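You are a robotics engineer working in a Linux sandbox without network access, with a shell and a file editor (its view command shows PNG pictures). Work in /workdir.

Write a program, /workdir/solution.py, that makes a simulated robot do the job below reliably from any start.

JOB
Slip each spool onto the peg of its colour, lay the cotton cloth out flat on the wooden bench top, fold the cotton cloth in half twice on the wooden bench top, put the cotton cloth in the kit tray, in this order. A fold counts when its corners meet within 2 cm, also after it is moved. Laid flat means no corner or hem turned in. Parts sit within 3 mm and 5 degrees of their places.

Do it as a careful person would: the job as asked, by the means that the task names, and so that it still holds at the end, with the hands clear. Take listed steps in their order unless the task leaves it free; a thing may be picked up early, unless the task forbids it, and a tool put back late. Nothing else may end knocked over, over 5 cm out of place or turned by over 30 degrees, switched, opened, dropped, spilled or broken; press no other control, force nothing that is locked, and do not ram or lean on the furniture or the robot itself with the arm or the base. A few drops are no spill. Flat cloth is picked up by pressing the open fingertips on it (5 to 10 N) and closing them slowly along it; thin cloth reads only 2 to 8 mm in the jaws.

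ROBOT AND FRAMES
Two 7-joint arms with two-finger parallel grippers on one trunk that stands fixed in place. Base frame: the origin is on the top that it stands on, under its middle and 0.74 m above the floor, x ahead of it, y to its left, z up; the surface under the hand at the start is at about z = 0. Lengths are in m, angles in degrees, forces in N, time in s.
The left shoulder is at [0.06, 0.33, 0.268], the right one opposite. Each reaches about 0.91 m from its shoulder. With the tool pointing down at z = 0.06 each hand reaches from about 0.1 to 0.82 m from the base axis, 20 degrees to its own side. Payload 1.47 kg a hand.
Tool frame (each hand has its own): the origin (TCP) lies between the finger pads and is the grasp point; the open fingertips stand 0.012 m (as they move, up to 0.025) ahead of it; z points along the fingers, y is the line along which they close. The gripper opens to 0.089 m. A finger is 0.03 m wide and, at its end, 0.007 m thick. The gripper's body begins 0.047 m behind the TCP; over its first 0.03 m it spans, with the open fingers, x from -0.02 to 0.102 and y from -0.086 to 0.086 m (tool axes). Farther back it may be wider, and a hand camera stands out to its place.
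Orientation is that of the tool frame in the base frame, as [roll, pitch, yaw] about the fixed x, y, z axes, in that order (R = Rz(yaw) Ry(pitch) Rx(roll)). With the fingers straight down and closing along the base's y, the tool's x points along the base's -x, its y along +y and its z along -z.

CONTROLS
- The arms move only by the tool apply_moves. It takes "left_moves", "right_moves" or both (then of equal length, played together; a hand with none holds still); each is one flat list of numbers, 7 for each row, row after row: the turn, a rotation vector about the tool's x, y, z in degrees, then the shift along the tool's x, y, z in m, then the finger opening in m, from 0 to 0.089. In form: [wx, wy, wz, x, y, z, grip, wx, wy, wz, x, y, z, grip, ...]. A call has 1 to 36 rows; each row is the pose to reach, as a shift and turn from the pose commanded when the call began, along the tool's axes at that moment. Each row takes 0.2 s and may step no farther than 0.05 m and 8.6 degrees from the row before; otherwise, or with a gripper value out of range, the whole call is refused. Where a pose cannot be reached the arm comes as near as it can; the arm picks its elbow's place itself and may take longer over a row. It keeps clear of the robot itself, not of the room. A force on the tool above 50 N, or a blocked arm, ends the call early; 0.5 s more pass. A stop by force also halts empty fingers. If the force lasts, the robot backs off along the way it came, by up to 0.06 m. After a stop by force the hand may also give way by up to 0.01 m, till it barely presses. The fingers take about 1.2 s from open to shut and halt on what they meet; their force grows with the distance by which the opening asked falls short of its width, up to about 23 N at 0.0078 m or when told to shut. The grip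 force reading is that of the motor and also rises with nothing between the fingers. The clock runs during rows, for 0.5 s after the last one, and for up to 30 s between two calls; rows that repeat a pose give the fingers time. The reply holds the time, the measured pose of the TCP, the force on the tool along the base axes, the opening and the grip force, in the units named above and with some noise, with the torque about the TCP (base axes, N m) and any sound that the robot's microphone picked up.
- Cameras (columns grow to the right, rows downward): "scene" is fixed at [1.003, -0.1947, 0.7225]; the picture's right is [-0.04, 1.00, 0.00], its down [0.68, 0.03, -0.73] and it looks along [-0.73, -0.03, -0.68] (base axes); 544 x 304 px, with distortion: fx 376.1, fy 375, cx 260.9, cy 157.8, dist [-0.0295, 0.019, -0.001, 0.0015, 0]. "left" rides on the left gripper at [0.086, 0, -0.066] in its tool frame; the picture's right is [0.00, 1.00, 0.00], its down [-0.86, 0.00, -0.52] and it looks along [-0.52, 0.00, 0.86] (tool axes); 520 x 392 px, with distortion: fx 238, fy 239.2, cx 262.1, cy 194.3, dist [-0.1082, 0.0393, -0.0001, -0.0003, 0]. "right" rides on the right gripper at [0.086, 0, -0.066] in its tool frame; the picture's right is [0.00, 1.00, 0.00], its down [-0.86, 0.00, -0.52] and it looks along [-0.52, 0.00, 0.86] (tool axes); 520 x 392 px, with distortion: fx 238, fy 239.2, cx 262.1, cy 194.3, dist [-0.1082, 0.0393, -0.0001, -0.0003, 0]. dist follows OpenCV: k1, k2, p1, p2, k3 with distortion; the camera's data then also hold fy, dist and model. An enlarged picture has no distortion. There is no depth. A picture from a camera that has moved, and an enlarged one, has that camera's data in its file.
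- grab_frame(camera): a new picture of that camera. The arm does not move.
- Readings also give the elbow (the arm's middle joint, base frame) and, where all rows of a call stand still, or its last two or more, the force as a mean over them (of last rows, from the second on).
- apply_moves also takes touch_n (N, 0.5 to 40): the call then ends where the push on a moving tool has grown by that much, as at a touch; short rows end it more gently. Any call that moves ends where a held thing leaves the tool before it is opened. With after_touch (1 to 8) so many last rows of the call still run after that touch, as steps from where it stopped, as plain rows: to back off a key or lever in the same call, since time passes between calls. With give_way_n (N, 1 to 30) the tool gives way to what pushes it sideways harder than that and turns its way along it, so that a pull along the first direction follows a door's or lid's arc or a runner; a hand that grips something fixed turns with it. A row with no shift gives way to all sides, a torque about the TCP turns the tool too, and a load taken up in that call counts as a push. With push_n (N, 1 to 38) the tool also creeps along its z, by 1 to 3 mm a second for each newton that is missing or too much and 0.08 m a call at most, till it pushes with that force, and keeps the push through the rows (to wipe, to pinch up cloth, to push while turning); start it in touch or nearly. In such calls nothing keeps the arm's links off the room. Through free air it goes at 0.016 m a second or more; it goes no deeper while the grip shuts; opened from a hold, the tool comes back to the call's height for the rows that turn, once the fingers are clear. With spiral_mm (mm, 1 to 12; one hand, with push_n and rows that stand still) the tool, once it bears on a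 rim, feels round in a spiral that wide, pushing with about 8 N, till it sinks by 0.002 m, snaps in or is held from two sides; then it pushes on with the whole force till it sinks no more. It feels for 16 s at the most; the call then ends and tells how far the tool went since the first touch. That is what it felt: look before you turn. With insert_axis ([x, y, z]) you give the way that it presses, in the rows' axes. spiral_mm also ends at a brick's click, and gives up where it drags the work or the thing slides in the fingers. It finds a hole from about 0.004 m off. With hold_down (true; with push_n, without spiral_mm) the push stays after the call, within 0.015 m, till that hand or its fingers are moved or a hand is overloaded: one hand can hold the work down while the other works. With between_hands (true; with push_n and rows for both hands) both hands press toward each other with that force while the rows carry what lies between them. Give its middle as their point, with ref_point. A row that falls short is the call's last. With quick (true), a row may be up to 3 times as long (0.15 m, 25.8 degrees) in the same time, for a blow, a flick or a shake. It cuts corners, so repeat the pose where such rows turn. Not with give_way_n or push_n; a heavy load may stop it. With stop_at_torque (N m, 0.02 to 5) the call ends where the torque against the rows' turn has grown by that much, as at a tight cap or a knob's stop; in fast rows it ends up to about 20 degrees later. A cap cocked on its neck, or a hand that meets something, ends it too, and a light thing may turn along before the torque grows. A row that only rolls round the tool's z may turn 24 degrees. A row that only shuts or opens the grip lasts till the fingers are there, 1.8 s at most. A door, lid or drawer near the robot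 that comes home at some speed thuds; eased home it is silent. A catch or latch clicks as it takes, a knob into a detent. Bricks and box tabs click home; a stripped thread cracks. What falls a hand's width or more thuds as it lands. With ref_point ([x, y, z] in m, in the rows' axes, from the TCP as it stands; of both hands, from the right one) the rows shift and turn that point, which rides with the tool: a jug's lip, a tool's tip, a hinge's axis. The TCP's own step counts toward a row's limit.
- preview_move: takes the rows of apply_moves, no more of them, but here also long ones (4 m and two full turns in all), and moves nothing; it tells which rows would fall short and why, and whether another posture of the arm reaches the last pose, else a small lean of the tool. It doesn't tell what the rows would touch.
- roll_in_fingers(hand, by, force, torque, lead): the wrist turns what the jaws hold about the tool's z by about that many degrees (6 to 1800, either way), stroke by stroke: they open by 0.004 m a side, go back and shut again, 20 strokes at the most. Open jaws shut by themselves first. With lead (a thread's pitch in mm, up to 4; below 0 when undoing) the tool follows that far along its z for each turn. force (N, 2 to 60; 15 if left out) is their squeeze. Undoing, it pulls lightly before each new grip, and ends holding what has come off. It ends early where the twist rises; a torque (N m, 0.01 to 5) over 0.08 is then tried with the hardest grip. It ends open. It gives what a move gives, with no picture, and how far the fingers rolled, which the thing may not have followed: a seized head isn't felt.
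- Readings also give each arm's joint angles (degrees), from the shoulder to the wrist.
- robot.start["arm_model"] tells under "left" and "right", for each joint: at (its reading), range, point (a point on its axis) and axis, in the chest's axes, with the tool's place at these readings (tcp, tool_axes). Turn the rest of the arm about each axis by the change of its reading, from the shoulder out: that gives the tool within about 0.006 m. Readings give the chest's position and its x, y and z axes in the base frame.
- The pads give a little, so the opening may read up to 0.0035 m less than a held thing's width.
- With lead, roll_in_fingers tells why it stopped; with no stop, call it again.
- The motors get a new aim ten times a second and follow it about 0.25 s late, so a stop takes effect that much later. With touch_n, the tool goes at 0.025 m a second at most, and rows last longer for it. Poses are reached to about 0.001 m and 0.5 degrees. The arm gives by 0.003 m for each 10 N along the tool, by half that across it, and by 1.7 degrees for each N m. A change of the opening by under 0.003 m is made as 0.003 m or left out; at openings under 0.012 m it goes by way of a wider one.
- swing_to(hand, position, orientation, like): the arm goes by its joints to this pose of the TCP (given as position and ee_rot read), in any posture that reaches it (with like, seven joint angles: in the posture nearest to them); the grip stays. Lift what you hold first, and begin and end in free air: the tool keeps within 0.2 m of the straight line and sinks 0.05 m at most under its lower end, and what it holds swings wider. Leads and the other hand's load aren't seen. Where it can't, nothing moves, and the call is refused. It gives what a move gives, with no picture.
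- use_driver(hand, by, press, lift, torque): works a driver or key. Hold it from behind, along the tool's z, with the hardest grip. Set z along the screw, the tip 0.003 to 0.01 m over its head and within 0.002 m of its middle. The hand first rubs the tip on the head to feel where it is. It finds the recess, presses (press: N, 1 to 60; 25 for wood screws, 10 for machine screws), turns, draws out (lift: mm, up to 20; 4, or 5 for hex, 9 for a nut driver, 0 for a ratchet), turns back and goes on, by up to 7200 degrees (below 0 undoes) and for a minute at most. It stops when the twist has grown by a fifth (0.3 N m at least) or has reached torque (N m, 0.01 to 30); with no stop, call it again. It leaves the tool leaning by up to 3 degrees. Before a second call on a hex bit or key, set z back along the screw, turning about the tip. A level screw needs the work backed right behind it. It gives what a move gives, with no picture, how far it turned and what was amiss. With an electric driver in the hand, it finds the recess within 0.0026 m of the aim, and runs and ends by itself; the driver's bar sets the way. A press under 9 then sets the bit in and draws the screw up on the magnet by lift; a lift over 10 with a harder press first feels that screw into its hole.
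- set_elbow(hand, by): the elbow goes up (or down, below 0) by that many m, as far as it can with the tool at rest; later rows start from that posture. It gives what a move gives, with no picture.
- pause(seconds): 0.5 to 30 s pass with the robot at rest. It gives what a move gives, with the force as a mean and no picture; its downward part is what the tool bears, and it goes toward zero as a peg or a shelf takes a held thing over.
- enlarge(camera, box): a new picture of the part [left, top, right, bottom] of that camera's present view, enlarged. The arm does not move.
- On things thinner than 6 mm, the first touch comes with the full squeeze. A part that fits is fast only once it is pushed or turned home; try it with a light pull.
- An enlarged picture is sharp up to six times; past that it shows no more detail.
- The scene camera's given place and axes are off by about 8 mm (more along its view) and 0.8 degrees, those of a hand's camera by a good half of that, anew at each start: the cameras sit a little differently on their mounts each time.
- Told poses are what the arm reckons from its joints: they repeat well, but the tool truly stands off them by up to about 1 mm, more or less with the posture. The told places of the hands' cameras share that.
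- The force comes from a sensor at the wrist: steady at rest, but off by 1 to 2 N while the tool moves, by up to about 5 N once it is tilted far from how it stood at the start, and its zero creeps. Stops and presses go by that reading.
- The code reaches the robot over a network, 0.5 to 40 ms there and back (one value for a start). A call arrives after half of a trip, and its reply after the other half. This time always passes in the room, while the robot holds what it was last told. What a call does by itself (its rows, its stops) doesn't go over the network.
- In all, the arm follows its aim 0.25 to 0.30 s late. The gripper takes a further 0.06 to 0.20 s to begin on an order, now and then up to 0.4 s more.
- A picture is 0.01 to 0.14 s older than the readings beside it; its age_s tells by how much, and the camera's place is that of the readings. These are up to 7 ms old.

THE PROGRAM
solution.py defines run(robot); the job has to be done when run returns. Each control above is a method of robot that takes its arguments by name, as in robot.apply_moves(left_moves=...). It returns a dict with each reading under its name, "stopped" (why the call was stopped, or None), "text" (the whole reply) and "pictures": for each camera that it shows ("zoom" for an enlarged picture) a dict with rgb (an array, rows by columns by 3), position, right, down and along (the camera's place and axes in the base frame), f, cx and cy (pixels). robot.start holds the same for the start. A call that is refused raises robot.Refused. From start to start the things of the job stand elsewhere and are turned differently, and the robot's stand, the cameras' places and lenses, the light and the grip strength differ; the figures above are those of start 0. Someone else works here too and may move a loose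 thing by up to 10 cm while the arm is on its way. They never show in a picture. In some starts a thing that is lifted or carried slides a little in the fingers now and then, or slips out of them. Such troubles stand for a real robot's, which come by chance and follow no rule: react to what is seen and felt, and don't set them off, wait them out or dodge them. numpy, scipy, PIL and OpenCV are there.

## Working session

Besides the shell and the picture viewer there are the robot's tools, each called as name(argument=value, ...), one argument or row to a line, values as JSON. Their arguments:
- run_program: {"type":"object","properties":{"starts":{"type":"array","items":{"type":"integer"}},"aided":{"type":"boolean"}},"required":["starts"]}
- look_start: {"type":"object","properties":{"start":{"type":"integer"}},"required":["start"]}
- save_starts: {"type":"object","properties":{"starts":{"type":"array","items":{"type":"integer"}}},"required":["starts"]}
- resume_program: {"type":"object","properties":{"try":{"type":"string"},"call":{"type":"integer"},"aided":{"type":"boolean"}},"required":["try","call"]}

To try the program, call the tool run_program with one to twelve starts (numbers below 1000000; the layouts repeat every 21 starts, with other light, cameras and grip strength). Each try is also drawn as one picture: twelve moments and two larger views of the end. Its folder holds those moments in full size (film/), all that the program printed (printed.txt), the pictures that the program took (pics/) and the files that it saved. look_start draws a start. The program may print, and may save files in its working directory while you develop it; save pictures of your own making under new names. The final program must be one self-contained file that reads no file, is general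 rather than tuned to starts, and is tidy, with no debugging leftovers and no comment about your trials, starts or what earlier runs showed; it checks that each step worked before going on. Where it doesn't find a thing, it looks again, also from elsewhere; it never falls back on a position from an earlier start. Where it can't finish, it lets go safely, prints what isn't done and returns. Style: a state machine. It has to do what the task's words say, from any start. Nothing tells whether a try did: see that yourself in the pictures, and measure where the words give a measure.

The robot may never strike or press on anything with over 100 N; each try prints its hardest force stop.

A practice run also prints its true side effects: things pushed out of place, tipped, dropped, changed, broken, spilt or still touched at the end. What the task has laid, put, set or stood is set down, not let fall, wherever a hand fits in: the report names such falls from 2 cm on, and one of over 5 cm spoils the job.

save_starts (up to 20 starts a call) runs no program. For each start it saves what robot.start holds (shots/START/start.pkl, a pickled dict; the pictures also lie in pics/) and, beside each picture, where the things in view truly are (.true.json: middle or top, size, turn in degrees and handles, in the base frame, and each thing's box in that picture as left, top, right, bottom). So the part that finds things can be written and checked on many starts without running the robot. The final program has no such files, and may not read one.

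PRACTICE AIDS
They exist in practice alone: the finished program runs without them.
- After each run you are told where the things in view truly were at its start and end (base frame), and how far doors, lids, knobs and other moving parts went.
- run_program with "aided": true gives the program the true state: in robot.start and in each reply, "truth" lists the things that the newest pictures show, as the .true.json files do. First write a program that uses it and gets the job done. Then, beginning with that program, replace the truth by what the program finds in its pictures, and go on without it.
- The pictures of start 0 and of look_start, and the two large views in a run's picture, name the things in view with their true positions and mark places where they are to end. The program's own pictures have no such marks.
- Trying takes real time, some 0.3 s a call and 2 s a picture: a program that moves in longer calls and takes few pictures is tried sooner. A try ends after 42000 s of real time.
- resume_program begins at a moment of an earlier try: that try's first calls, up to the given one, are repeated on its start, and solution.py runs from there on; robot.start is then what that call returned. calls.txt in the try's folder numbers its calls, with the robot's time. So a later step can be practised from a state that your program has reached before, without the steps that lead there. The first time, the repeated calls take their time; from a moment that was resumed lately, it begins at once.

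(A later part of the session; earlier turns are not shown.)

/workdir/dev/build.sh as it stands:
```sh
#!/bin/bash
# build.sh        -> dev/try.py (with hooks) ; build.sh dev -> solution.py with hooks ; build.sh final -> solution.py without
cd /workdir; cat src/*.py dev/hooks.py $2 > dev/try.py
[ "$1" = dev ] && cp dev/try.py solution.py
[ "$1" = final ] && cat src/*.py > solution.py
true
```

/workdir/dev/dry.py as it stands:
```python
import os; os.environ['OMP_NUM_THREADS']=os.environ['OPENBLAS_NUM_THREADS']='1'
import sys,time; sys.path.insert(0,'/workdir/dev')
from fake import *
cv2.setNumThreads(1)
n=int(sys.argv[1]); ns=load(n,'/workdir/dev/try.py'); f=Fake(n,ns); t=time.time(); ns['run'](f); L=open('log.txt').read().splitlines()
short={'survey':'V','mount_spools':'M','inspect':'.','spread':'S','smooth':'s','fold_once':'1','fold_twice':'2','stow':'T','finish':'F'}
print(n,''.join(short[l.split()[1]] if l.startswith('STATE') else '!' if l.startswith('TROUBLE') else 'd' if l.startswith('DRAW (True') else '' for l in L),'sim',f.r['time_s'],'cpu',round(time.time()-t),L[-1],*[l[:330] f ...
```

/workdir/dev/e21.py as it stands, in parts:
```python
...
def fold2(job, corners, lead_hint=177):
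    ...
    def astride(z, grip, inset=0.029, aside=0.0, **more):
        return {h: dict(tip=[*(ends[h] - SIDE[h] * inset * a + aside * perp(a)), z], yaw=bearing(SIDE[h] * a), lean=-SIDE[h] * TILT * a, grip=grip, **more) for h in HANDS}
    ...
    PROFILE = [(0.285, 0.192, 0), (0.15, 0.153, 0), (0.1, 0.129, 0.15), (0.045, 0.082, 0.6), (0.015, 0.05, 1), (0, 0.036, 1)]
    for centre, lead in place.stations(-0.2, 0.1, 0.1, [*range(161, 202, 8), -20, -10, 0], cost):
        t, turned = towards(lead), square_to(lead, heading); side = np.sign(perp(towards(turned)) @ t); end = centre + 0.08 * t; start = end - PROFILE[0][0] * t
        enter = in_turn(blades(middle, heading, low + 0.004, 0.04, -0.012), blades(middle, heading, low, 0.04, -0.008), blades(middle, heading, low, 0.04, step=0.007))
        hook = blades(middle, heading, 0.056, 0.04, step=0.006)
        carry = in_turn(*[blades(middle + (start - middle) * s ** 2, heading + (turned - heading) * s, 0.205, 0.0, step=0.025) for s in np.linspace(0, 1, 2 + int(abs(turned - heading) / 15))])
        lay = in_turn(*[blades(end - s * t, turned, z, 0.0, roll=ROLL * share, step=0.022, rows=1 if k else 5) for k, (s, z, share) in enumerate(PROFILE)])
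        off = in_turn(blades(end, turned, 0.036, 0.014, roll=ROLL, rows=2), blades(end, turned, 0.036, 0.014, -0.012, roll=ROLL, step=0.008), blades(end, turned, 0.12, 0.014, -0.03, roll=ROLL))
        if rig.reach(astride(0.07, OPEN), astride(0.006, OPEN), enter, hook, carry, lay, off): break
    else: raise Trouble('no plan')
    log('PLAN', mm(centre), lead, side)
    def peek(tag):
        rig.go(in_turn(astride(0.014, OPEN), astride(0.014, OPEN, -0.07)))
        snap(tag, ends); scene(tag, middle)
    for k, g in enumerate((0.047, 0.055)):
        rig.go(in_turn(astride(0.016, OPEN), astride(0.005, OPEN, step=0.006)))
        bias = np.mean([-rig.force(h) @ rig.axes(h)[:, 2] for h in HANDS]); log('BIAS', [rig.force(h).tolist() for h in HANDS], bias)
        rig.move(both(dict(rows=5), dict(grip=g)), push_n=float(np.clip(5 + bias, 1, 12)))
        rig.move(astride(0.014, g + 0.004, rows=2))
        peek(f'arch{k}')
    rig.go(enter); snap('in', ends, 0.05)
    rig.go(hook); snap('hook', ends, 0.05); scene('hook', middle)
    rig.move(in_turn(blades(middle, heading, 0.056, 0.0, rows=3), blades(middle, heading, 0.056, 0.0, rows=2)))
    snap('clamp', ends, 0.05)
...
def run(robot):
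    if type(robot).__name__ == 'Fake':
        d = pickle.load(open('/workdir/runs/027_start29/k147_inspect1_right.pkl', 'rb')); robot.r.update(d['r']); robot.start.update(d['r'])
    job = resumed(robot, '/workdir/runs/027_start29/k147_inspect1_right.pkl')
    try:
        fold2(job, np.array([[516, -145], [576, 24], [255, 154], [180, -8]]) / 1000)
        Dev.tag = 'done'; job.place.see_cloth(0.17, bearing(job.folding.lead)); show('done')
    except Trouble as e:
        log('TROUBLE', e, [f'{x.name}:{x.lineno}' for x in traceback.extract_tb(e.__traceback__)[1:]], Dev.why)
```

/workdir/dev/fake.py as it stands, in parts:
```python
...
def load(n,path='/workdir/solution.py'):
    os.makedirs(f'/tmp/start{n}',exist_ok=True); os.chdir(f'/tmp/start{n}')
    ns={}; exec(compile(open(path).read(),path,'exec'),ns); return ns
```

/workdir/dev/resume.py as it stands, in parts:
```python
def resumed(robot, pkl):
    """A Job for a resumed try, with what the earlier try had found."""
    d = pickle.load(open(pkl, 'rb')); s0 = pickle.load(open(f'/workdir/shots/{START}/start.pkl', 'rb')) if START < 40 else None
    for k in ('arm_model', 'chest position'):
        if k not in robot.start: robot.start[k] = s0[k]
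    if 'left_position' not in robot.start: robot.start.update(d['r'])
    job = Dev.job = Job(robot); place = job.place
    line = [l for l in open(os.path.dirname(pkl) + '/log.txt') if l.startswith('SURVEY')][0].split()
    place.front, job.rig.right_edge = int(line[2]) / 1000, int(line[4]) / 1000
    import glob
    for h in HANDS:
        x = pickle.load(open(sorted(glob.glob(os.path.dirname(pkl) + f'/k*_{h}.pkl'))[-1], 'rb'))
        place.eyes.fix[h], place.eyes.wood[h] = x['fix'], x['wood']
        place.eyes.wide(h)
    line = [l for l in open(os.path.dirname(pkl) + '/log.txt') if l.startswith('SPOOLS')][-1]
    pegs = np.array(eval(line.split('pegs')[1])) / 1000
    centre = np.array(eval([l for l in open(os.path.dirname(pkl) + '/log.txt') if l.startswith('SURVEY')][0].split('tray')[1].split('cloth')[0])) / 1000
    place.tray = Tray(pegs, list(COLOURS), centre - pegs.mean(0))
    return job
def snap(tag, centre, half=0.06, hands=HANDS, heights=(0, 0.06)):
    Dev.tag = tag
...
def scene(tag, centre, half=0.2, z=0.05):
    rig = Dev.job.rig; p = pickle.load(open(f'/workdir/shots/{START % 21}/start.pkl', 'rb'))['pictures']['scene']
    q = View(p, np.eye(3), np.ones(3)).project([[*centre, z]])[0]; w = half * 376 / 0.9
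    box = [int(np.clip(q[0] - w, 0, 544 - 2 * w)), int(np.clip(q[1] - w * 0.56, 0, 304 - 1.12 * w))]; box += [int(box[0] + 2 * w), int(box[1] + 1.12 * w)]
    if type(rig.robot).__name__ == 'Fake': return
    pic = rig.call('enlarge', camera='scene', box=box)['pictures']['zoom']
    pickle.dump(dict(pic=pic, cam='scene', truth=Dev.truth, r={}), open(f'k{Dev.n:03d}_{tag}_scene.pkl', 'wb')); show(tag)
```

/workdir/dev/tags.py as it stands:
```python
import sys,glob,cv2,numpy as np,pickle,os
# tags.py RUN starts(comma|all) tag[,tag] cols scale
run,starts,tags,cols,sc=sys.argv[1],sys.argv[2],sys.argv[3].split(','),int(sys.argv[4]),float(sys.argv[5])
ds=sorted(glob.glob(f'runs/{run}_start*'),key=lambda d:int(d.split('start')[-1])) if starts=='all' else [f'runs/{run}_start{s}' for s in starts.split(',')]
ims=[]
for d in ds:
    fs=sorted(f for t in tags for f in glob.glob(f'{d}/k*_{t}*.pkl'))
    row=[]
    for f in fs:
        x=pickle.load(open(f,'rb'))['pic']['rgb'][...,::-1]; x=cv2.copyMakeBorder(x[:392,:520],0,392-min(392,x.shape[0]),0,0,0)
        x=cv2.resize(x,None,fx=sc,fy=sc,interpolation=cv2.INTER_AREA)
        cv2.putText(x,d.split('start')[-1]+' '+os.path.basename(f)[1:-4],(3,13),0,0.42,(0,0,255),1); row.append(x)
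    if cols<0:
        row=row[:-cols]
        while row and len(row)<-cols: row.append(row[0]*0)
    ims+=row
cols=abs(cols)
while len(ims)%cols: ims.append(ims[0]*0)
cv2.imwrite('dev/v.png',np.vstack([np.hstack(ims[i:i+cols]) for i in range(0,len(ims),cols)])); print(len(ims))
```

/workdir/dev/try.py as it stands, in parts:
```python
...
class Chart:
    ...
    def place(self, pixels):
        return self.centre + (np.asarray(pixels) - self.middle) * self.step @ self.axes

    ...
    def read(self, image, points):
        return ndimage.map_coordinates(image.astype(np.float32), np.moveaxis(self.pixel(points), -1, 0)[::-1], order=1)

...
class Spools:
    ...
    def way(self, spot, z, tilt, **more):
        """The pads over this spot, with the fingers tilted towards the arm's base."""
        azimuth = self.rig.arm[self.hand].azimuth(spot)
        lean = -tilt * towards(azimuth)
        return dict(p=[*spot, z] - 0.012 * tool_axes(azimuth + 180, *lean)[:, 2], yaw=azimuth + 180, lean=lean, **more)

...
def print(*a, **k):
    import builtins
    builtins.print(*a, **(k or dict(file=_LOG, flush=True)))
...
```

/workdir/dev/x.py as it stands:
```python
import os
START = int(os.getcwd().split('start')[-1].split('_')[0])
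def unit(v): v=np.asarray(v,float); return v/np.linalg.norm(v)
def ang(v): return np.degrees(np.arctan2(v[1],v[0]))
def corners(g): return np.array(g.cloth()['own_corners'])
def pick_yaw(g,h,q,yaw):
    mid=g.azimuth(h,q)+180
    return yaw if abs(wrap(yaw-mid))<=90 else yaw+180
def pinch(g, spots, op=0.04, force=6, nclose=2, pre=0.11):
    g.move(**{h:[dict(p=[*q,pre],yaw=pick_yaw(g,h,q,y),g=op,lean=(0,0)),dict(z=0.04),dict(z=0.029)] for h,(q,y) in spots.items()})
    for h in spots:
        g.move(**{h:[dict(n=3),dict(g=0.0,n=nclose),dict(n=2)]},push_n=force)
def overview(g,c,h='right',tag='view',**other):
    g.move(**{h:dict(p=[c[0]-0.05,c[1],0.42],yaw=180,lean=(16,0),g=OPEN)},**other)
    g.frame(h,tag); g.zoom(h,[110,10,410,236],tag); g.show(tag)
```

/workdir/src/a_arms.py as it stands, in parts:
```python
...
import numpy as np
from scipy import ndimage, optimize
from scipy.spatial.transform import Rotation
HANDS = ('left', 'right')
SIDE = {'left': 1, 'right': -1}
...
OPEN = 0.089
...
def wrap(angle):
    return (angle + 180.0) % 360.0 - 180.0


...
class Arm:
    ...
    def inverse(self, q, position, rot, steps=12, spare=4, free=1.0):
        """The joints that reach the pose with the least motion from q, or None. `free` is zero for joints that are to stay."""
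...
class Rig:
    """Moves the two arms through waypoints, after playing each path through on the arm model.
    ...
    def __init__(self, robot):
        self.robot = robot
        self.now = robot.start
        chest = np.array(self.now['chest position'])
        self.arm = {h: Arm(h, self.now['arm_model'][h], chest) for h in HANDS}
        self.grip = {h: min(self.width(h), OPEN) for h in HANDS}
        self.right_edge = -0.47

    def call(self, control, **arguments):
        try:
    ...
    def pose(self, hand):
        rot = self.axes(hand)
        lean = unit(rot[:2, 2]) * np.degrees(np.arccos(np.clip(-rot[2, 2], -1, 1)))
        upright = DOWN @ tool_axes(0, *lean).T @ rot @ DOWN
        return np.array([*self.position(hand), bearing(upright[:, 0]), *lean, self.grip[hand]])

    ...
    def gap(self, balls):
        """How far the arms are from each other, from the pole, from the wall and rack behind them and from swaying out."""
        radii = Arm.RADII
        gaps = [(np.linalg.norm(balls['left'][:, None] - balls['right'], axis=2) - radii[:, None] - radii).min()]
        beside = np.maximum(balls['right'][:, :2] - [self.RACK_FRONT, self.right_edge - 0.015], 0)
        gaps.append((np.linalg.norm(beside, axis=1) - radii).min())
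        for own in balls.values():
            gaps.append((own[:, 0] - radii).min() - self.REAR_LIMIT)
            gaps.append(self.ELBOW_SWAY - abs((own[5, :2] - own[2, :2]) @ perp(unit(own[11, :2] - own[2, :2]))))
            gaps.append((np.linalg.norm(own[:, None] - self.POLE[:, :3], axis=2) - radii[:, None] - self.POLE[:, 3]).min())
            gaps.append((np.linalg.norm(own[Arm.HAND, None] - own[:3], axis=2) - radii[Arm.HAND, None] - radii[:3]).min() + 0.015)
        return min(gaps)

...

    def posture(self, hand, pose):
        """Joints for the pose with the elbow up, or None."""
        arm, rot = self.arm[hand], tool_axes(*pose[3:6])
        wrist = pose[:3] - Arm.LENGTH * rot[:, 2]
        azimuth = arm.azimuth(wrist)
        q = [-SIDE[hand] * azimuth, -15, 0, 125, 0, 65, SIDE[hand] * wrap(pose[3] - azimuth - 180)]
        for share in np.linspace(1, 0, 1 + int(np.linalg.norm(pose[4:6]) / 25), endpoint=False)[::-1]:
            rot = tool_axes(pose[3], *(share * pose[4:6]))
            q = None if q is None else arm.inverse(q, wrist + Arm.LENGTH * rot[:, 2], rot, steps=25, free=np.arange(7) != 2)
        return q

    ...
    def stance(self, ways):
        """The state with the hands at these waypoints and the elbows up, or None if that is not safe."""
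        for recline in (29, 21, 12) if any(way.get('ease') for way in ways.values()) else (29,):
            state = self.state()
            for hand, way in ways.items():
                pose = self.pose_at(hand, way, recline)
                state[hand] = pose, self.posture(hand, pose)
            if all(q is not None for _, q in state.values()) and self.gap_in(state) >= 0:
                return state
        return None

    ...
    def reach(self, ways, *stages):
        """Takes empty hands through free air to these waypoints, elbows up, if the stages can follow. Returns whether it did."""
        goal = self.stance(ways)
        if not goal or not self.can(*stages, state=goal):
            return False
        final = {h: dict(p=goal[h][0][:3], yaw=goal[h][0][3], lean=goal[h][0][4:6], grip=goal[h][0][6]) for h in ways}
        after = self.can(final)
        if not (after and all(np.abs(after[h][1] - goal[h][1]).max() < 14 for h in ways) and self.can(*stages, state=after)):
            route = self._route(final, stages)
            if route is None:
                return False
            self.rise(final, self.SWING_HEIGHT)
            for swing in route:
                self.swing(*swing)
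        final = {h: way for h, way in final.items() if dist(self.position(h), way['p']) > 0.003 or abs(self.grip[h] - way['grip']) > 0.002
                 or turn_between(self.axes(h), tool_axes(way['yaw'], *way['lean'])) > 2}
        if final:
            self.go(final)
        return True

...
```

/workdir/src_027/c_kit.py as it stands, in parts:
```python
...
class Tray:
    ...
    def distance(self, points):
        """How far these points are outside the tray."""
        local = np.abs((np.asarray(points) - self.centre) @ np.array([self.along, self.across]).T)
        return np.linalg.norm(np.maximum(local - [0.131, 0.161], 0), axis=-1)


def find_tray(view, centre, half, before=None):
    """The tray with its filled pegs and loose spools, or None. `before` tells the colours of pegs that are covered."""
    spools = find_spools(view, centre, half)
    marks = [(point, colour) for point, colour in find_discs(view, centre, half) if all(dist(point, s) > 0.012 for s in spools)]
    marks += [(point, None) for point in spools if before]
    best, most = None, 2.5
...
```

```bash
cd /workdir; python3 - <<'E'
s=open('src/a_arms.py').read()
s=s.replace('''    def posture(self, hand, pose):
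        """Joints for the pose with the elbow up, or None."""''','''    def posture(self, hand, pose, flipped=False):
        """Joints for the pose with the elbow up, or None. With a flipped wrist, a tool that leans sideways is far from the joints' limits."""''')
s=s.replace('''        q = [-SIDE[hand] * azimuth, -15, 0, 125, 0, 65, SIDE[hand] * wrap(pose[3] - azimuth - 180)]
''','''        if flipped:
            return arm.inverse([-SIDE[hand] * azimuth, 40, 0, 130, -90, -55, 10], pose[:3], rot, steps=25, free=np.arange(7) != 2)
        q = [-SIDE[hand] * azimuth, -15, 0, 125, 0, 65, SIDE[hand] * wrap(pose[3] - azimuth - 180)]
''')
s=s.replace("state[hand] = pose, self.posture(hand, pose)\n","state[hand] = pose, self.posture(hand, pose, way.get('flipped'))\n")
s=s.replace("final = {h: dict(p=goal[h][0][:3], yaw=goal[h][0][3], lean=goal[h][0][4:6], grip=goal[h][0][6]) for h in ways}","final = {h: dict(p=goal[h][0][:3], yaw=goal[h][0][3], lean=goal[h][0][4:6], grip=goal[h][0][6], flipped=ways[h].get('flipped')) for h in ways}")
open('src/a_arms.py','w').write(s)
s=open('dev/e21.py').read()
s=s.replace("        if rig.reach(astride(0.07, OPEN), astride(0.006, OPEN), enter, hook, carry, lay, off): break\n","""        if any(rig.reach({h: dict(w, flipped=h in fl) for h, w in astride(0.07, OPEN).items()}, astride(0.006, OPEN), astride(0.014, OPEN, -0.07), enter, hook, carry, lay, off) for fl in ((), ('right',), ('left',), HANDS)): break
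""")
open('dev/e21.py','w').write(s)
E
cat dev/resume.py dev/e21.py > /tmp/x.py; dev/build.sh dev /tmp/x.py; python3 dev/dry.py 29; cut -c1-170 /tmp/start29/log.txt | grep -v TRUE | head -70
```

```text
29  sim 337.4 cpu 13   [51] t=337.4 l swing p=[0.4783, 0.3667, 0.27] o=[-175, 0, 0] F=[-0.5, 0.2, 0.0] w=0.089 gf=0 j=[-5, -11, 0, 122, 0, 69, 0]  
ENDS [[348, -76], [416, 89]] 67.81166385870827
  [3] t=270.9 l swing p=[0.4083, 0.0712, 0.16] o=[68, -21, -51] F=[-0.5, 0.2, 0.0] w=0.0884 gf=0.0 j=[13, 7, 0, 132, 59, 70, -136]  
  [4] t=274.4 r swing p=[0.3552, -0.0587, 0.16] o=[-112, 21, 51] F=[-0.1, -0.2, -0.3] w=0.0884 gf=0.1 j=[10, 3, 0, 163, -67, -49, 15]  
  [5] t=275.3 l p=[0.4083, 0.0712, 0.0867] o=[68, -21, -51] F=[-0.5, 0.2, 0.0] w=0.089 gf=0 j=[13, 17, 1, 131, 63, 65, -145]  
  [5] t=275.3 r p=[0.3552, -0.0587, 0.0867] o=[-112, 21, 51] F=[-0.1, -0.2, -0.3] w=0.089 gf=0 j=[12, 23, 2, 164, -50, -59, -7]  
PLAN [470, 0] -10 -1.0
  [6] t=276.6 l p=[0.4083, 0.0712, 0.0217] o=[68, -21, -51] F=[-0.5, 0.2, 0.0] w=0.089 gf=0 j=[13, 28, 1, 129, 67, 61, -153]  
  [6] t=276.6 r p=[0.3552, -0.0587, 0.0217] o=[-112, 21, 51] F=[-0.1, -0.2, -0.3] w=0.089 gf=0 j=[14, 42, 2, 158, -43, -67, -18]  
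BIAS [[-0.5, 0.2, 0.0], [-0.1, -0.2, -0.3]] 0.003790959163659437
  [7] t=278.3 l p=[0.4083, 0.0712, 0.0217] o=[68, -21, -51] F=[-0.5, 0.2, 0.0] w=0.047 gf=0 j=[13, 28, 1, 129, 67, 61, -153] push_n=5.003790959163659 
  [7] t=278.3 r p=[0.3552, -0.0587, 0.0217] o=[-112, 21, 51] F=[-0.1, -0.2, -0.3] w=0.047 gf=0 j=[14, 42, 2, 158, -43, -67, -18] push_n=5.003790959163659 
  [8] t=279.2 l p=[0.4116, 0.0794, 0.0369] o=[68, -21, -51] F=[-0.5, 0.2, 0.0] w=0.051 gf=0 j=[12, 25, 1, 129, 65, 62, -152]  
  [8] t=279.2 r p=[0.3519, -0.0669, 0.0369] o=[-112, 21, 51] F=[-0.1, -0.2, -0.3] w=0.051 gf=0 j=[13, 38, 1, 161, -46, -66, -17]  
  [9] t=280.5 l p=[0.4456, 0.1629, 0.0307] o=[68, -21, -51] F=[-0.5, 0.2, 0.0] w=0.089 gf=0 j=[5, 30, -5, 123, 57, 70, -154]  
  [9] t=280.5 r p=[0.3179, -0.1504, 0.0307] o=[-112, 21, 51] F=[-0.1, -0.2, -0.3] w=0.089 gf=0 j=[4, 42, -11, 167, -63, -73, -26]  
  [12] t=282.0 l p=[0.4083, 0.0712, 0.0217] o=[68, -21, -51] F=[-0.5, 0.2, 0.0] w=0.089 gf=0 j=[13, 28, 1, 129, 67, 61, -153]  
  [12] t=282.0 r p=[0.3552, -0.0587, 0.0217] o=[-112, 21, 51] F=[-0.1, -0.2, -0.3] w=0.089 gf=0 j=[14, 42, 2, 158, -43, -67, -18]  
BIAS [[-0.5, 0.2, 0.0], [-0.1, -0.2, -0.3]] 0.003790959163659437
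  [13] t=283.7 l p=[0.4083, 0.0712, 0.0217] o=[68, -21, -51] F=[-0.5, 0.2, 0.0] w=0.055 gf=0 j=[13, 28, 1, 129, 67, 61, -153] push_n=5.003790959163659 
  [13] t=283.7 r p=[0.3552, -0.0587, 0.0217] o=[-112, 21, 51] F=[-0.1, -0.2, -0.3] w=0.055 gf=0 j=[14, 42, 2, 158, -43, -67, -18] push_n=5.003790959163659 
  [14] t=284.6 l p=[0.4111, 0.0781, 0.0359] o=[68, -21, -51] F=[-0.5, 0.2, 0.0] w=0.059 gf=0 j=[12, 26, 1, 129, 66, 62, -152]  
  [14] t=284.6 r p=[0.3524, -0.0656, 0.0359] o=[-112, 21, 51] F=[-0.1, -0.2, -0.3] w=0.059 gf=0 j=[13, 38, 2, 161, -45, -66, -17]  
  [15] t=285.9 l p=[0.4456, 0.1629, 0.0307] o=[68, -21, -51] F=[-0.5, 0.2, 0.0] w=0.089 gf=0 j=[5, 30, -5, 123, 57, 70, -154]  
  [15] t=285.9 r p=[0.3179, -0.1504, 0.0307] o=[-112, 21, 51] F=[-0.1, -0.2, -0.3] w=0.089 gf=0 j=[3, 42, -11, 167, -63, -73, -26]  
  [18] t=287.6 l p=[0.3977, 0.1075, 0.0282] o=[68, -21, -51] F=[-0.5, 0.2, 0.0] w=0.04 gf=0 j=[10, 25, -1, 133, 64, 63, -155]  
  [18] t=287.6 r p=[0.3223, -0.0773, 0.0282] o=[-112, 21, 51] F=[-0.1, -0.2, -0.3] w=0.04 gf=0 j=[12, 41, 3, 165, -43, -72, -23]  
  [21] t=288.7 l p=[0.3977, 0.1075, 0.045] o=[68, -21, -51] F=[-0.5, 0.2, 0.0] w=0.04 gf=0 j=[10, 22, -1, 133, 63, 64, -153]  
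  [21] t=288.7 r p=[0.3223, -0.0773, 0.045] o=[-112, 21, 51] F=[-0.1, -0.2, -0.3] w=0.04 gf=0 j=[12, 36, 2, 167, -44, -69, -21]  
  [24] t=290.2 l p=[0.4163, 0.1002, 0.0452] o=[68, -21, -51] F=[-0.5, 0.2, 0.0] w=0.004 gf=22 j=[10, 24, -1, 129, 63, 65, -151]  
  [24] t=290.2 r p=[0.3407, -0.0851, 0.0452] o=[-112, 21, 51] F=[-0.1, -0.2, -0.3] w=0.004 gf=22 j=[9, 35, 0, 164, -49, -67, -19]  
  [27] t=293.1 l p=[0.282, 0.1347, 0.1942] o=[80, -10, -54] F=[-0.5, 0.2, 0.0] w=0.004 gf=22 j=[7, -33, -3, 164, 58, 70, -127]  
  [27] t=293.1 r p=[0.2473, -0.0623, 0.1942] o=[-100, 10, 54] F=[-0.1, -0.2, -0.3] w=0.004 gf=22 j=[7, -15, 1, 171, -90, -51, 29]  
  [28] t=298.2 l p=[0.5567, 0.0863, 0.0299] o=[101, -36, -53] F=[-0.5, 0.2, 0.0] w=0.004 gf=22 j=[8, 57, -3, 78, 54, 91, -97]  
  [28] t=298.2 r p=[0.5219, -0.1107, 0.0299] o=[-121, -16, 62] F=[-0.1, -0.2, -0.3] w=0.004 gf=22 j=[4, 73, -8, 70, -111, -82, 81]  
  [31] t=300.3 l p=[0.5597, 0.1345, 0.1184] o=[101, -36, -53] F=[-0.5, 0.2, 0.0] w=0.014 gf=0 j=[4, 48, -5, 80, 52, 99, -94]  
  [31] t=300.3 r p=[0.5083, -0.1571, 0.1184] o=[-121, -16, 62] F=[-0.1, -0.2, -0.3] w=0.014 gf=0 j=[1, 58, -10, 83, -115, -87, 81]  
  [32] t=301.0 r p=[0.5083, -0.1571, 0.16] o=[-121, -16, 62] F=[-0.1, -0.2, -0.3] w=0.014 gf=0 j=[2, 53, -11, 84, -115, -89, 84]  
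  [33] t=301.7 l p=[0.5597, 0.1345, 0.16] o=[101, -36, -53] F=[-0.5, 0.2, 0.0] w=0.014 gf=0 j=[4, 44, -5, 80, 52, 102, -91]  
  [34] t=305.2 r swing p=[0.4591, -0.062, 0.2813] o=[-100, 3, 17] F=[-0.1, -0.2, -0.3] w=0.014 gf=0 j=[28, -8, 0, 120, 16, 58, -59]  
  [35] t=308.7 l swing p=[0.4783, 0.3667, 0.27] o=[-175, 0, 0] F=[-0.5, 0.2, 0.0] w=0.014 gf=0 j=[-5, -11, 0, 122, 0, 69, 0]  
  [36] t=309.4 l p=[0.4783, 0.3667, 0.27] o=[-175, 0, 0] F=[-0.5, 0.2, 0.0] w=0.089 gf=0 j=[-5, -11, 0, 122, 0, 69, 0]  
  [36] t=309.4 r p=[0.4591, -0.062, 0.2813] o=[-100, 3, 17] F=[-0.1, -0.2, -0.3] w=0.089 gf=0 j=[28, -8, 0, 120, 16, 58, -59]  
  [38] t=312.9 l swing p=[0.45, 0.4, 0.28] o=[110, 0, 0] F=[-0.5, 0.2, 0.0] w=0.089 gf=0 j=[-10, -16, 0, 125, 0, 71, -80]  
  [39] t=316.4 r swing p=[0.45, -0.4, 0.28] o=[-110, 0, 0] F=[-0.1, -0.2, -0.3] w=0.089 gf=0 j=[-10, -16, 0, 125, 0, 71, -80]  
  [42] t=319.9 l swing p=[0.45, 0.28, 0.4] o=[180, 12, 0] F=[-0.5, 0.2, 0.0] w=0.089 gf=0 j=[8, -25, 0, 116, -2, 77, 9]  
  [43] t=323.4 r swing p=[0.45, -0.28, 0.4] o=[180, 12, 0] F=[-0.1, -0.2, -0.3] w=0.089 gf=0 j=[8, -25, 0, 116, -2, 77, 9]  
  [46] t=326.9 l swing p=[0.48, 0.18, 0.28] o=[-110, 0, 0] F=[-0.5, 0.2, 0.0] w=0.089 gf=0 j=[20, -6, 0, 115, 0, 71, 90]  
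  [47] t=330.4 r swing p=[0.48, -0.18, 0.28] o=[110, 0, 0] F=[-0.1, -0.2, -0.3] w=0.089 gf=0 j=[20, -6, 0, 115, 0, 71, 90]  
  [50] t=333.9 r swing p=[0.3307, -0.3793, 0.3136] o=[170, -6, 1] F=[-0.1, -0.2, -0.3] w=0.089 gf=0 j=[-10, -35, 0, 133, 0, 88, 0]  
  [51] t=337.4 l swing p=[0.4783, 0.3667, 0.27] o=[-175, 0, 0] F=[-0.5, 0.2, 0.0] w=0.089 gf=0 j=[-5, -11, 0, 122, 0, 69, 0]  
```

```bash
cd /workdir; python3 - <<'E'
s=open('src/a_arms.py').read()
s=s.replace("        self.right_edge = -0.47\n","        self.right_edge = -0.47\n        self.things = self.POLE\n")
s=s.replace("""            gaps.append((np.linalg.norm(own[:, None] - self.POLE[:, :3], axis=2) - radii[:, None] - self.POLE[:, 3]).min())
""","""            gaps.append((spatial.distance.cdist(own, self.things[:, :3]) - radii[:, None] - self.things[:, 3]).min())
""")
s=s.replace("from scipy import ndimage, optimize","from scipy import ndimage, optimize, spatial")
s=s.replace("(np.linalg.norm(balls['left'][:, None] - balls['right'], axis=2) - radii[:, None] - radii)","(spatial.distance.cdist(balls['left'], balls['right']) - radii[:, None] - radii)")
open('src/a_arms.py','w').write(s)
s=open('src/c_kit.py').read()
s=s.replace('''        return np.linalg.norm(np.maximum(local - [0.131, 0.161], 0), axis=-1)
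''','''        return np.linalg.norm(np.maximum(local - [0.131, 0.161], 0), axis=-1)

    def balls(self):
        """The rim and the spools on their pegs, as rows of place and radius."""
        corners = self.centre + np.array([[1, 1], [-1, 1], [-1, -1], [1, -1]]) * [0.127, 0.157] @ [self.along, self.across]
        rim = np.vstack([np.linspace(a, b, 24, endpoint=False) for a, b in zip(corners, np.roll(corners, 1, axis=0))])
        return np.array([[*point, 0.016, 0.006] for point in rim] + [[*peg, 0.036, 0.02] for peg in self.pegs.values()])
''')
open('src/c_kit.py','w').write(s)
s=open('dev/resume.py').read()
s=s.replace("    return job\n","    job.rig.things = np.vstack([Rig.POLE, place.tray.balls()])\n    return job\n")
open('dev/resume.py','w').write(s)
s=open('dev/e21.py').read()
s=s.replace("Dev.tag = 'done'; job","Dev.tag = 'done'\n        if type(robot).__name__ != 'Fake': job")
open('dev/e21.py','w').write(s)
E
cat dev/resume.py dev/e21.py > /tmp/x.py; dev/build.sh dev /tmp/x.py; python3 dev/dry.py 29; cut -c1-170 /tmp/start29/log.txt | grep -v TRUE | head -8; grep SPOOLS runs/027_start29/log.txt | tail -1; python3 - <<'E'
import json,glob
d=json.load(open(glob.glob('/workdir/shots/29/pics/*scene.true.json')[0] if glob.glob('/workdir/shots/29/pics/*scene.true.json') else glob.glob('/workdir/shots/29/*scene*.true.json')[0]))
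for t in (d if isinstance(d,list) else d['things']):
    if 'tray' in t['name'] or 'cloth' in t['name']: print(str(t)[:600])
E
```

```text
29 ! sim 267.4 cpu 2 TROUBLE no plan ['fold2:1854'] ('gap', (-0.007), 'arms', (0.228), [26, 25], 'wall', [(0.165), (0.165)], [[0.47, 0.11, 0.03], [0.29, -0.1, 0.02]]) TROUBLE no plan ['fold2:1854'] ('gap', (-0.007), 'arms', (0.228), [26, 25], 'wall', [(0.165), (0.165)], [[0.47, 0.11, 0.03], [0.29, -0.1, 0.02]])
ENDS [[348, -76], [416, 89]] 67.81166385870827
TROUBLE no plan ['fold2:1854'] ('gap', (-0.007), 'arms', (0.228), [26, 25], 'wall', [(0.165), (0.165)], [[0.47, 0.11, 0.03], [0.29, -0.1, 0.02]])
SPOOLS [([332, 492, 27], 0), ([387, 469, 27], 0), ([443, 448, 27], 0), ([499, 425, 27], 0)] filled ['purple', 'green', 'yellow', 'red'] pegs [[499, 424], [443, 446], [387, 469], [332, 491]]
{'name': 'cotton cloth', 'centre': [0.264, -0.358, 0.026], 'corners': [[0.396, -0.385, 0.001], [0.358, -0.26, 0.004], [0.171, -0.267, 0.003], [0.21, -0.464, 0.01]], 'top_z': 0.082, 'own_corners': [[0.221, -0.457, 0.001], [0.3, -0.385, 0.001], [0.396, -0.385, 0.001], [0.187, -0.276, 0.001]], 'lies_open': 0.27, 'box': [102, 114, 174, 176]}
{'name': 'kit tray', 'top': [0.356, 0.313, 0.006], 'size': [0.25, 0.247], 'yaw': -22.0}
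{'name': 'kit tray', 'centre': [0.368, 0.342, 0.025], 'size': [0.262, 0.322, 0.05], 'yaw': -22.0, 'tilt': 0, 'foot_top_z': [0.0, 0.05], 'box': [247, 194, 430, 318]}
```

```bash
cd /workdir; sed -i 's/astride(0.014, OPEN, -0.07)/astride(0.035, OPEN, -0.07)/g' dev/e21.py; sed -i 's/rig.go(in_turn(astride(0.016, OPEN), astride(0.005, OPEN, step=0.006)))/rig.go(in_turn(astride(0.022, OPEN), astride(0.005, OPEN, step=0.006)))/' dev/e21.py; cat dev/resume.py dev/e21.py > /tmp/x.py; dev/build.sh dev /tmp/x.py; python3 dev/dry.py 29; cut -c1-170 /tmp/start29/log.txt | grep -v TRUE | head -8
```

```text
29  sim 300.9 cpu 8   [31] t=300.9 r p=[0.5083, -0.1571, 0.1184] o=[-121, -16, 62] F=[-0.1, -0.2, -0.3] w=0.014 gf=0 j=[1, 58, -10, 83, -115, -87, 81]  
ENDS [[348, -76], [416, 89]] 67.81166385870827
  [3] t=270.9 l swing p=[0.4083, 0.0712, 0.16] o=[68, -21, -51] F=[-0.5, 0.2, 0.0] w=0.0884 gf=0.0 j=[13, 7, 0, 132, 59, 70, -136]  
  [4] t=274.4 r swing p=[0.3552, -0.0587, 0.16] o=[-112, 21, 51] F=[-0.1, -0.2, -0.3] w=0.0884 gf=0.1 j=[10, 3, 0, 163, -67, -49, 15]  
  [5] t=275.3 l p=[0.4083, 0.0712, 0.0867] o=[68, -21, -51] F=[-0.5, 0.2, 0.0] w=0.089 gf=0 j=[13, 17, 1, 131, 63, 65, -145]  
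  [5] t=275.3 r p=[0.3552, -0.0587, 0.0867] o=[-112, 21, 51] F=[-0.1, -0.2, -0.3] w=0.089 gf=0 j=[12, 23, 2, 164, -50, -59, -7]  
PLAN [470, 0] -10 -1.0
  [6] t=276.8 l p=[0.4083, 0.0712, 0.0217] o=[68, -21, -51] F=[-0.5, 0.2, 0.0] w=0.089 gf=0 j=[13, 28, 1, 129, 67, 61, -153]  
  [6] t=276.8 r p=[0.3552, -0.0587, 0.0217] o=[-112, 21, 51] F=[-0.1, -0.2, -0.3] w=0.089 gf=0 j=[14, 42, 2, 158, -43, -68, -18]  
```

resume_program(
  try="027_start29",
  call=147,
  aided=true,
)

```text
start 29: the program ran to its end; ended at 306 s after 30 calls; force stops 0; side effects: kit cloth is still touched; picture: runs/028_start29/film.png
truly, at the start (base frame, m): twine spool middle [0.391, 0.236, 0.027], turned 159.0 degrees; twine spool middle [0.418, 0.333, 0.027], turned 159.0 degrees; twine spool middle [0.274, 0.293, 0.027], turned 159.0 degrees; twine spool middle [0.333, 0.377, 0.027], turned 159.0 degrees; cotton cloth middle [0.264, -0.358, 0.026], its own corners [[0.221, -0.457, 0.001], [0.3, -0.385, 0.001], [0.396, -0.385, 0.001], [0.187, -0.276, 0.001]], 27% lying open; wooden bench top top [0.217, 0.18, 0.0], turned 90.0 degrees; kit tray top [0.356, 0.313, 0.006], turned -22.0 degrees; kit tray middle [0.368, 0.342, 0.025], turned -22.0 degrees
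truly, at the end (base frame, m): twine spool middle [0.225, 0.38, 0.027], turned -161.0 degrees; twine spool middle [0.277, 0.354, 0.027], turned 176.0 degrees; twine spool middle [0.33, 0.327, 0.027], turned -172.0 degrees; twine spool middle [0.384, 0.3, 0.027], turned 165.0 degrees; cotton cloth middle [0.272, -0.025, 0.069], its own corners [[0.204, -0.105, 0.038], [0.213, -0.113, 0.038], [0.211, -0.118, 0.024], [0.204, -0.105, 0.041]], 13% lying open; wooden bench top top [0.217, 0.18, 0.0], turned 90.0 degrees; kit tray top [0.232, 0.199, 0.006], turned -27.0 degrees; kit tray middle [0.246, 0.227, 0.025], turned -27.0 degrees
```

```bash
cd /workdir; cut -c1-230 runs/028_start29/log.txt; ls runs/028_start29
```

```text
ENDS [[348, -76], [416, 89]] 67.81166385870827
  [3] t=276.2 l swing p=[0.4085, 0.0711, 0.16] o=[68, -21, -51] F=[0.5, -0.3, 0.9] w=0.0884 gf=0.1 j=[15, 7, -3, 132, 59, 70, -136]  
  [4] t=279.7 r swing p=[0.3548, -0.0588, 0.159] o=[-112, 21, 51] F=[-0.1, -0.4, -0.1] w=0.0884 gf=0.0 j=[20, 4, -10, 164, -67, -50, 14]  
  [5] t=280.7 l p=[0.4079, 0.0707, 0.0868] o=[68, -21, -51] F=[0.7, 0.1, 1.2] w=0.0884 gf=0.1 j=[15, 18, -1, 131, 64, 65, -146]  
  [5] t=280.7 r p=[0.3557, -0.0578, 0.0869] o=[-112, 20, 51] F=[-0.1, 0.1, -0.2] w=0.0884 gf=0.2 j=[22, 24, -8, 163, -52, -61, -4]  
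PLAN [470, 0] -10 -1.0
  [6] t=283.1 l p=[0.4085, 0.072, 0.0221] o=[68, -21, -51] F=[0.6, -0.2, 1.0] w=0.0884 gf=0.0 j=[14, 28, 0, 129, 67, 61, -153]  
  [6] t=283.1 r p=[0.3552, -0.0599, 0.0229] o=[-112, 21, 51] F=[-0.2, -0.1, 0.0] w=0.0884 gf=0.0 j=[22, 42, -5, 158, -45, -71, -13]  
BIAS [[0.6, -0.2, 1.0], [-0.2, -0.1, 0.0]] 0.3737691886386589
  [7] t=286.3 l p=[0.4084, 0.0696, 0.0263] o=[68, -21, -51] F=[-1.1, -0.9, 13.4] w=0.0477 gf=1.8 j=[14, 28, 0, 128, 67, 62, -152] push_n=5.373769188638659 
  [7] t=286.3 r p=[0.3589, -0.0555, 0.0264] o=[-112, 21, 52] F=[1.5, 0.3, 12.7] w=0.0481 gf=2.3 j=[22, 42, -5, 157, -44, -71, -14] push_n=5.373769188638659 
  [8] t=287.8 l p=[0.4111, 0.0821, 0.0318] o=[68, -20, -51] F=[0.6, -0.3, 0.7] w=0.0503 gf=0.0 j=[13, 26, -1, 130, 66, 62, -152]  
  [8] t=287.8 r p=[0.3488, -0.0678, 0.0315] o=[-113, 20, 50] F=[0.3, -0.1, -0.2] w=0.0507 gf=0.1 j=[21, 39, -6, 160, -46, -69, -12]  
  [9] t=289.4 l p=[0.4459, 0.1629, 0.0521] o=[68, -21, -51] F=[0.4, -0.3, 0.8] w=0.0884 gf=0.1 j=[6, 26, -6, 124, 56, 71, -152]  
  [9] t=289.4 r p=[0.318, -0.1505, 0.0517] o=[-112, 21, 51] F=[0.0, -0.4, -0.2] w=0.0888 gf=0.1 j=[12, 37, -20, 168, -65, -74, -20]  
TRUE arch0 call 11 [[199, -12, 1], [489, -133, 4], [496, -136, 2], [207, -15, 1]] open 0.46 top 0.03 spread [9, 322]
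TRUE arch0 call 12 [[199, -12, 1], [489, -133, 4], [496, -136, 2], [207, -15, 1]] open 0.46 top 0.03 spread [9, 322]
  [13] t=291.3 l p=[0.4082, 0.0703, 0.0216] o=[68, -21, -51] F=[0.6, -0.3, 0.9] w=0.0884 gf=0.1 j=[13, 28, 2, 129, 67, 60, -153]  
  [13] t=291.3 r p=[0.3555, -0.0586, 0.0219] o=[-112, 21, 51] F=[0.1, -0.4, 0.2] w=0.0888 gf=0.0 j=[21, 42, -4, 158, -44, -70, -14]  
BIAS [[0.6, -0.3, 0.9], [0.1, -0.4, 0.2]] 0.43394448839027333
  [14] t=294.3 l p=[0.4099, 0.0666, 0.0256] o=[67, -20, -51] F=[1.5, -1.9, 11.4] w=0.0551 gf=1.8 j=[13, 27, 2, 129, 68, 60, -153] push_n=5.433944488390273 
  [14] t=294.3 r p=[0.3581, -0.0559, 0.0259] o=[-112, 21, 52] F=[0.0, 0.1, 13.7] w=0.0551 gf=2.2 j=[21, 42, -4, 157, -44, -71, -14] push_n=5.433944488390273 
  [15] t=295.8 l p=[0.4086, 0.0814, 0.0313] o=[68, -21, -51] F=[0.6, -0.4, 0.9] w=0.0592 gf=0.0 j=[12, 26, 1, 129, 65, 62, -152]  
  [15] t=295.8 r p=[0.3506, -0.0664, 0.0304] o=[-113, 21, 50] F=[0.0, -0.1, -0.4] w=0.0592 gf=0.0 j=[20, 39, -5, 160, -45, -69, -13]  
  [16] t=297.2 l p=[0.4448, 0.1619, 0.0518] o=[68, -21, -51] F=[0.6, -0.5, 0.7] w=0.0888 gf=0.0 j=[4, 26, -4, 124, 56, 71, -152]  
  [16] t=297.2 r p=[0.3176, -0.1508, 0.0523] o=[-112, 21, 51] F=[0.3, -0.3, -0.3] w=0.0888 gf=0.0 j=[10, 36, -18, 169, -66, -73, -20]  
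TRUE arch1 call 18 [[214, -17, 1], [476, -125, 3], [482, -128, 2], [222, -20, 1]] open 0.41 top 0.043 spread [9, 290]
TRUE arch1 call 19 [[214, -17, 1], [476, -125, 3], [482, -128, 2], [222, -20, 1]] open 0.41 top 0.043 spread [9, 290]
  [20] t=299.9 l p=[0.4, 0.1106, 0.0312] o=[68, -21, -51] F=[0.5, 6.2, 10.3] w=0.0414 gf=1.7 j=[8, 25, 0, 132, 63, 64, -154]  
  [20] t=299.9 r p=[0.3225, -0.0775, 0.0276] o=[-112, 20, 51] F=[0.2, -0.4, 0.0] w=0.0403 gf=0.0 j=[18, 42, -3, 164, -44, -74, -20]  
TRUE in call 22 [[213, -21, 1], [475, -125, 3], [482, -128, 1], [221, -24, 1]] open 0.4 top 0.042 spread [9, 289]
  [23] t=301.2 l p=[0.396, 0.105, 0.0413] o=[68, -20, -51] F=[0.4, -0.2, 0.7] w=0.0403 gf=0.1 j=[9, 22, 1, 134, 64, 63, -153]  
  [23] t=301.2 r p=[0.3225, -0.0768, 0.045] o=[-112, 21, 51] F=[0.1, 0.1, 0.2] w=0.0403 gf=0.0 j=[19, 37, -3, 167, -44, -72, -18]  
TRUE hook call 25 [[211, -28, 1], [477, -126, 3], [484, -129, 2], [219, -31, 1]] open 0.41 top 0.042 spread [9, 291]
TRUE hook call 26 [[211, -28, 1], [477, -126, 3], [484, -129, 2], [219, -31, 1]] open 0.41 top 0.041 spread [9, 291]
  [27] t=302.9 l p=[0.4162, 0.1005, 0.0455] o=[67, -21, -51] F=[0.5, 0.9, 0.8] w=0.0063 gf=27.7 j=[9, 24, 1, 129, 62, 64, -151]  
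  [27] t=302.9 r p=[0.341, -0.0861, 0.0452] o=[-112, 21, 51] F=[0.1, -0.3, -0.3] w=0.0015 gf=27.8 j=[16, 36, -5, 164, -50, -70, -16]  
TRUE clamp call 29 [[208, -27, 1], [477, -126, 3], [484, -129, 2], [216, -30, 1]] open 0.41 top 0.041 spread [9, 294]
  [30] t=306.1 l p=[0.2823, 0.134, 0.1944] o=[81, -9, -54] F=[0.4, -0.3, 0.6] w=0.0 gf=22.3 j=[7, -33, -3, 164, 58, 70, -127]  STOP stopped in row 12 (left hand): the held thing left the tool; the commanded pose is now the measure
  [30] t=306.1 r p=[0.2466, -0.0624, 0.1946] o=[-100, 9, 54] F=[0.2, 0.0, -0.6] w=0.0015 gf=27.7 j=[14, -15, -6, 171, -91, -50, 30]  STOP stopped in row 12 (left hand): the held thing left the tool; the commanded pose is now the m
TROUBLE stopped in row 12 (left hand): the held thing left the tool; the commanded pose is now the measured one ['fold2:1869', 'go:317'] ('gap', (-0.002), 'arms', (0.271), [23, 21], 'wall', [(0.137), (0.056)], [[0.48, 0.34, 0.21],
calls.txt
film
film.png
k001__left.pkl
k002__right.pkl
k010_arch0_left.pkl
k011_arch0_right.pkl
k012_arch0_scene.pkl
k017_arch1_left.pkl
k018_arch1_right.pkl
k019_arch1_scene.pkl
k021_in_left.pkl
k022_in_right.pkl
k024_hook_left.pkl
k025_hook_right.pkl
k026_hook_scene.pkl
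k028_clamp_left.pkl
k029_clamp_right.pkl
log.txt
pics
printed.txt
solution.py
```

View /workdir/runs/028_start29/film.png

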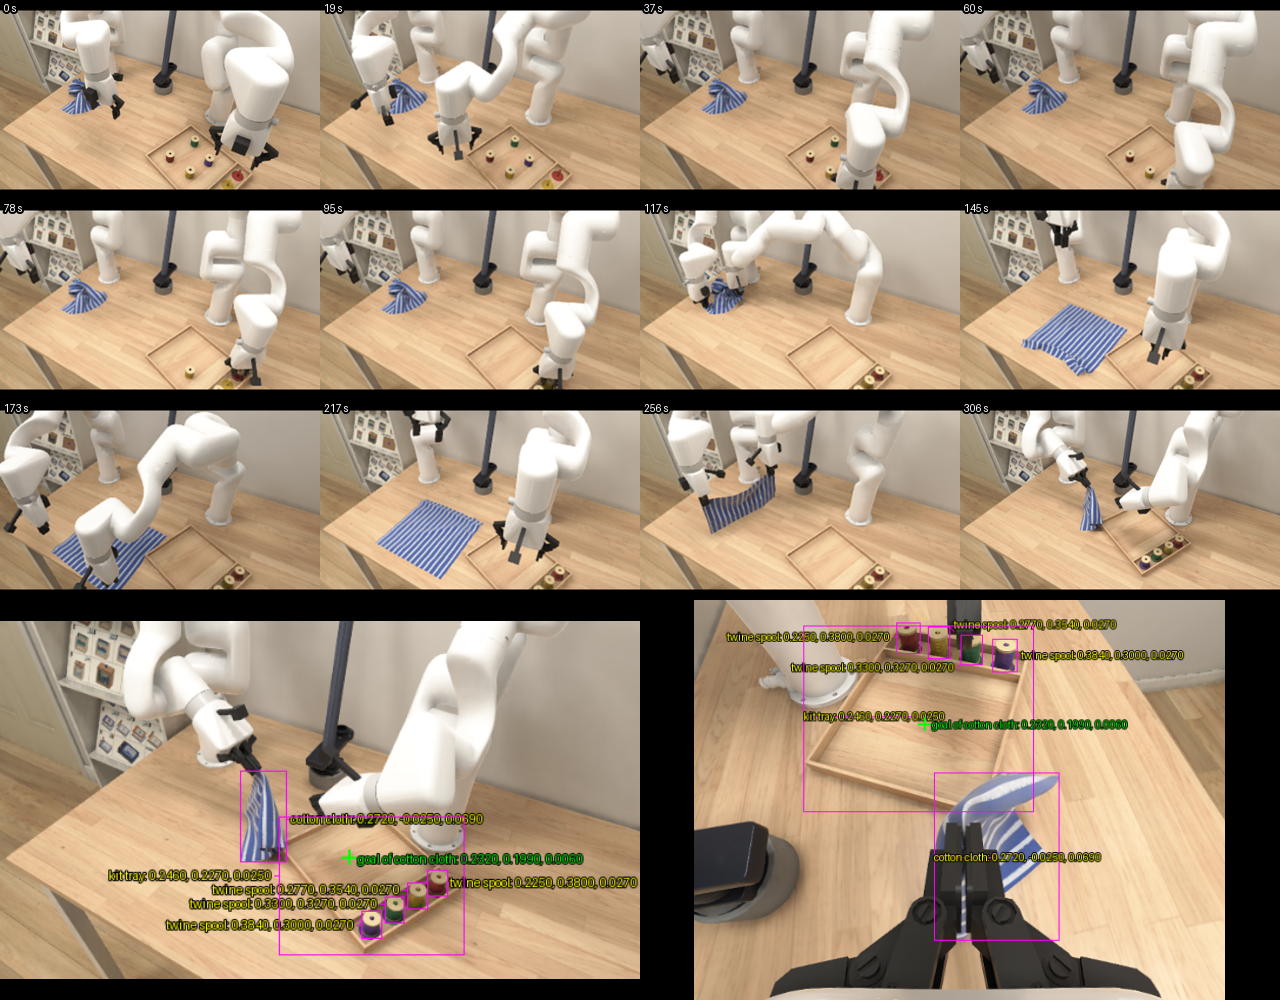

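```bash
cd /workdir; python3 dev/tags.py 028 29 arch,in,hook,clamp 5 0.62
```

```text
15
```

View /workdir/dev/v.png

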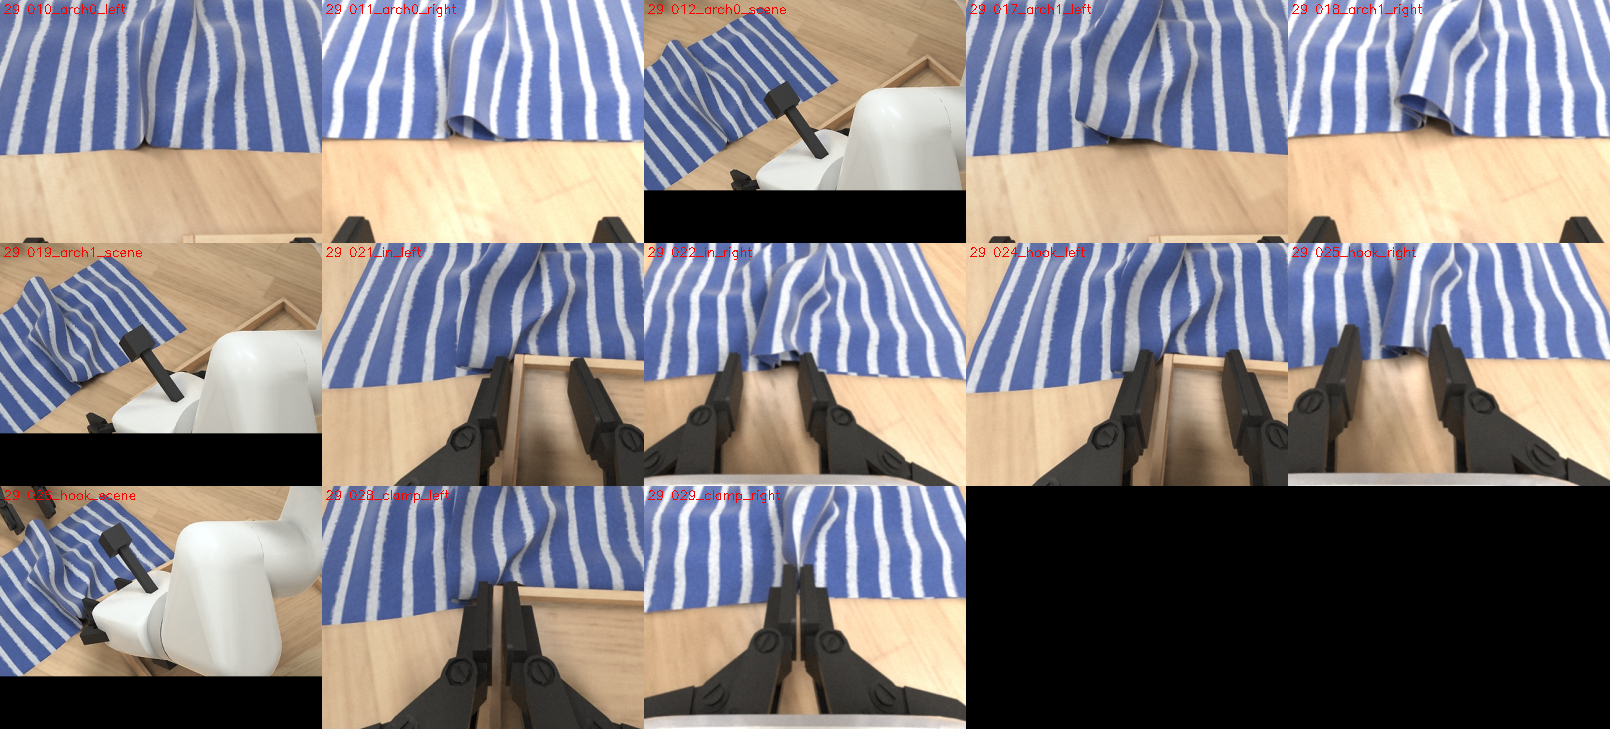

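```bash
cd /workdir; python3 dev/tags.py 028 29 arch 3 1.0
```

```text
6
```

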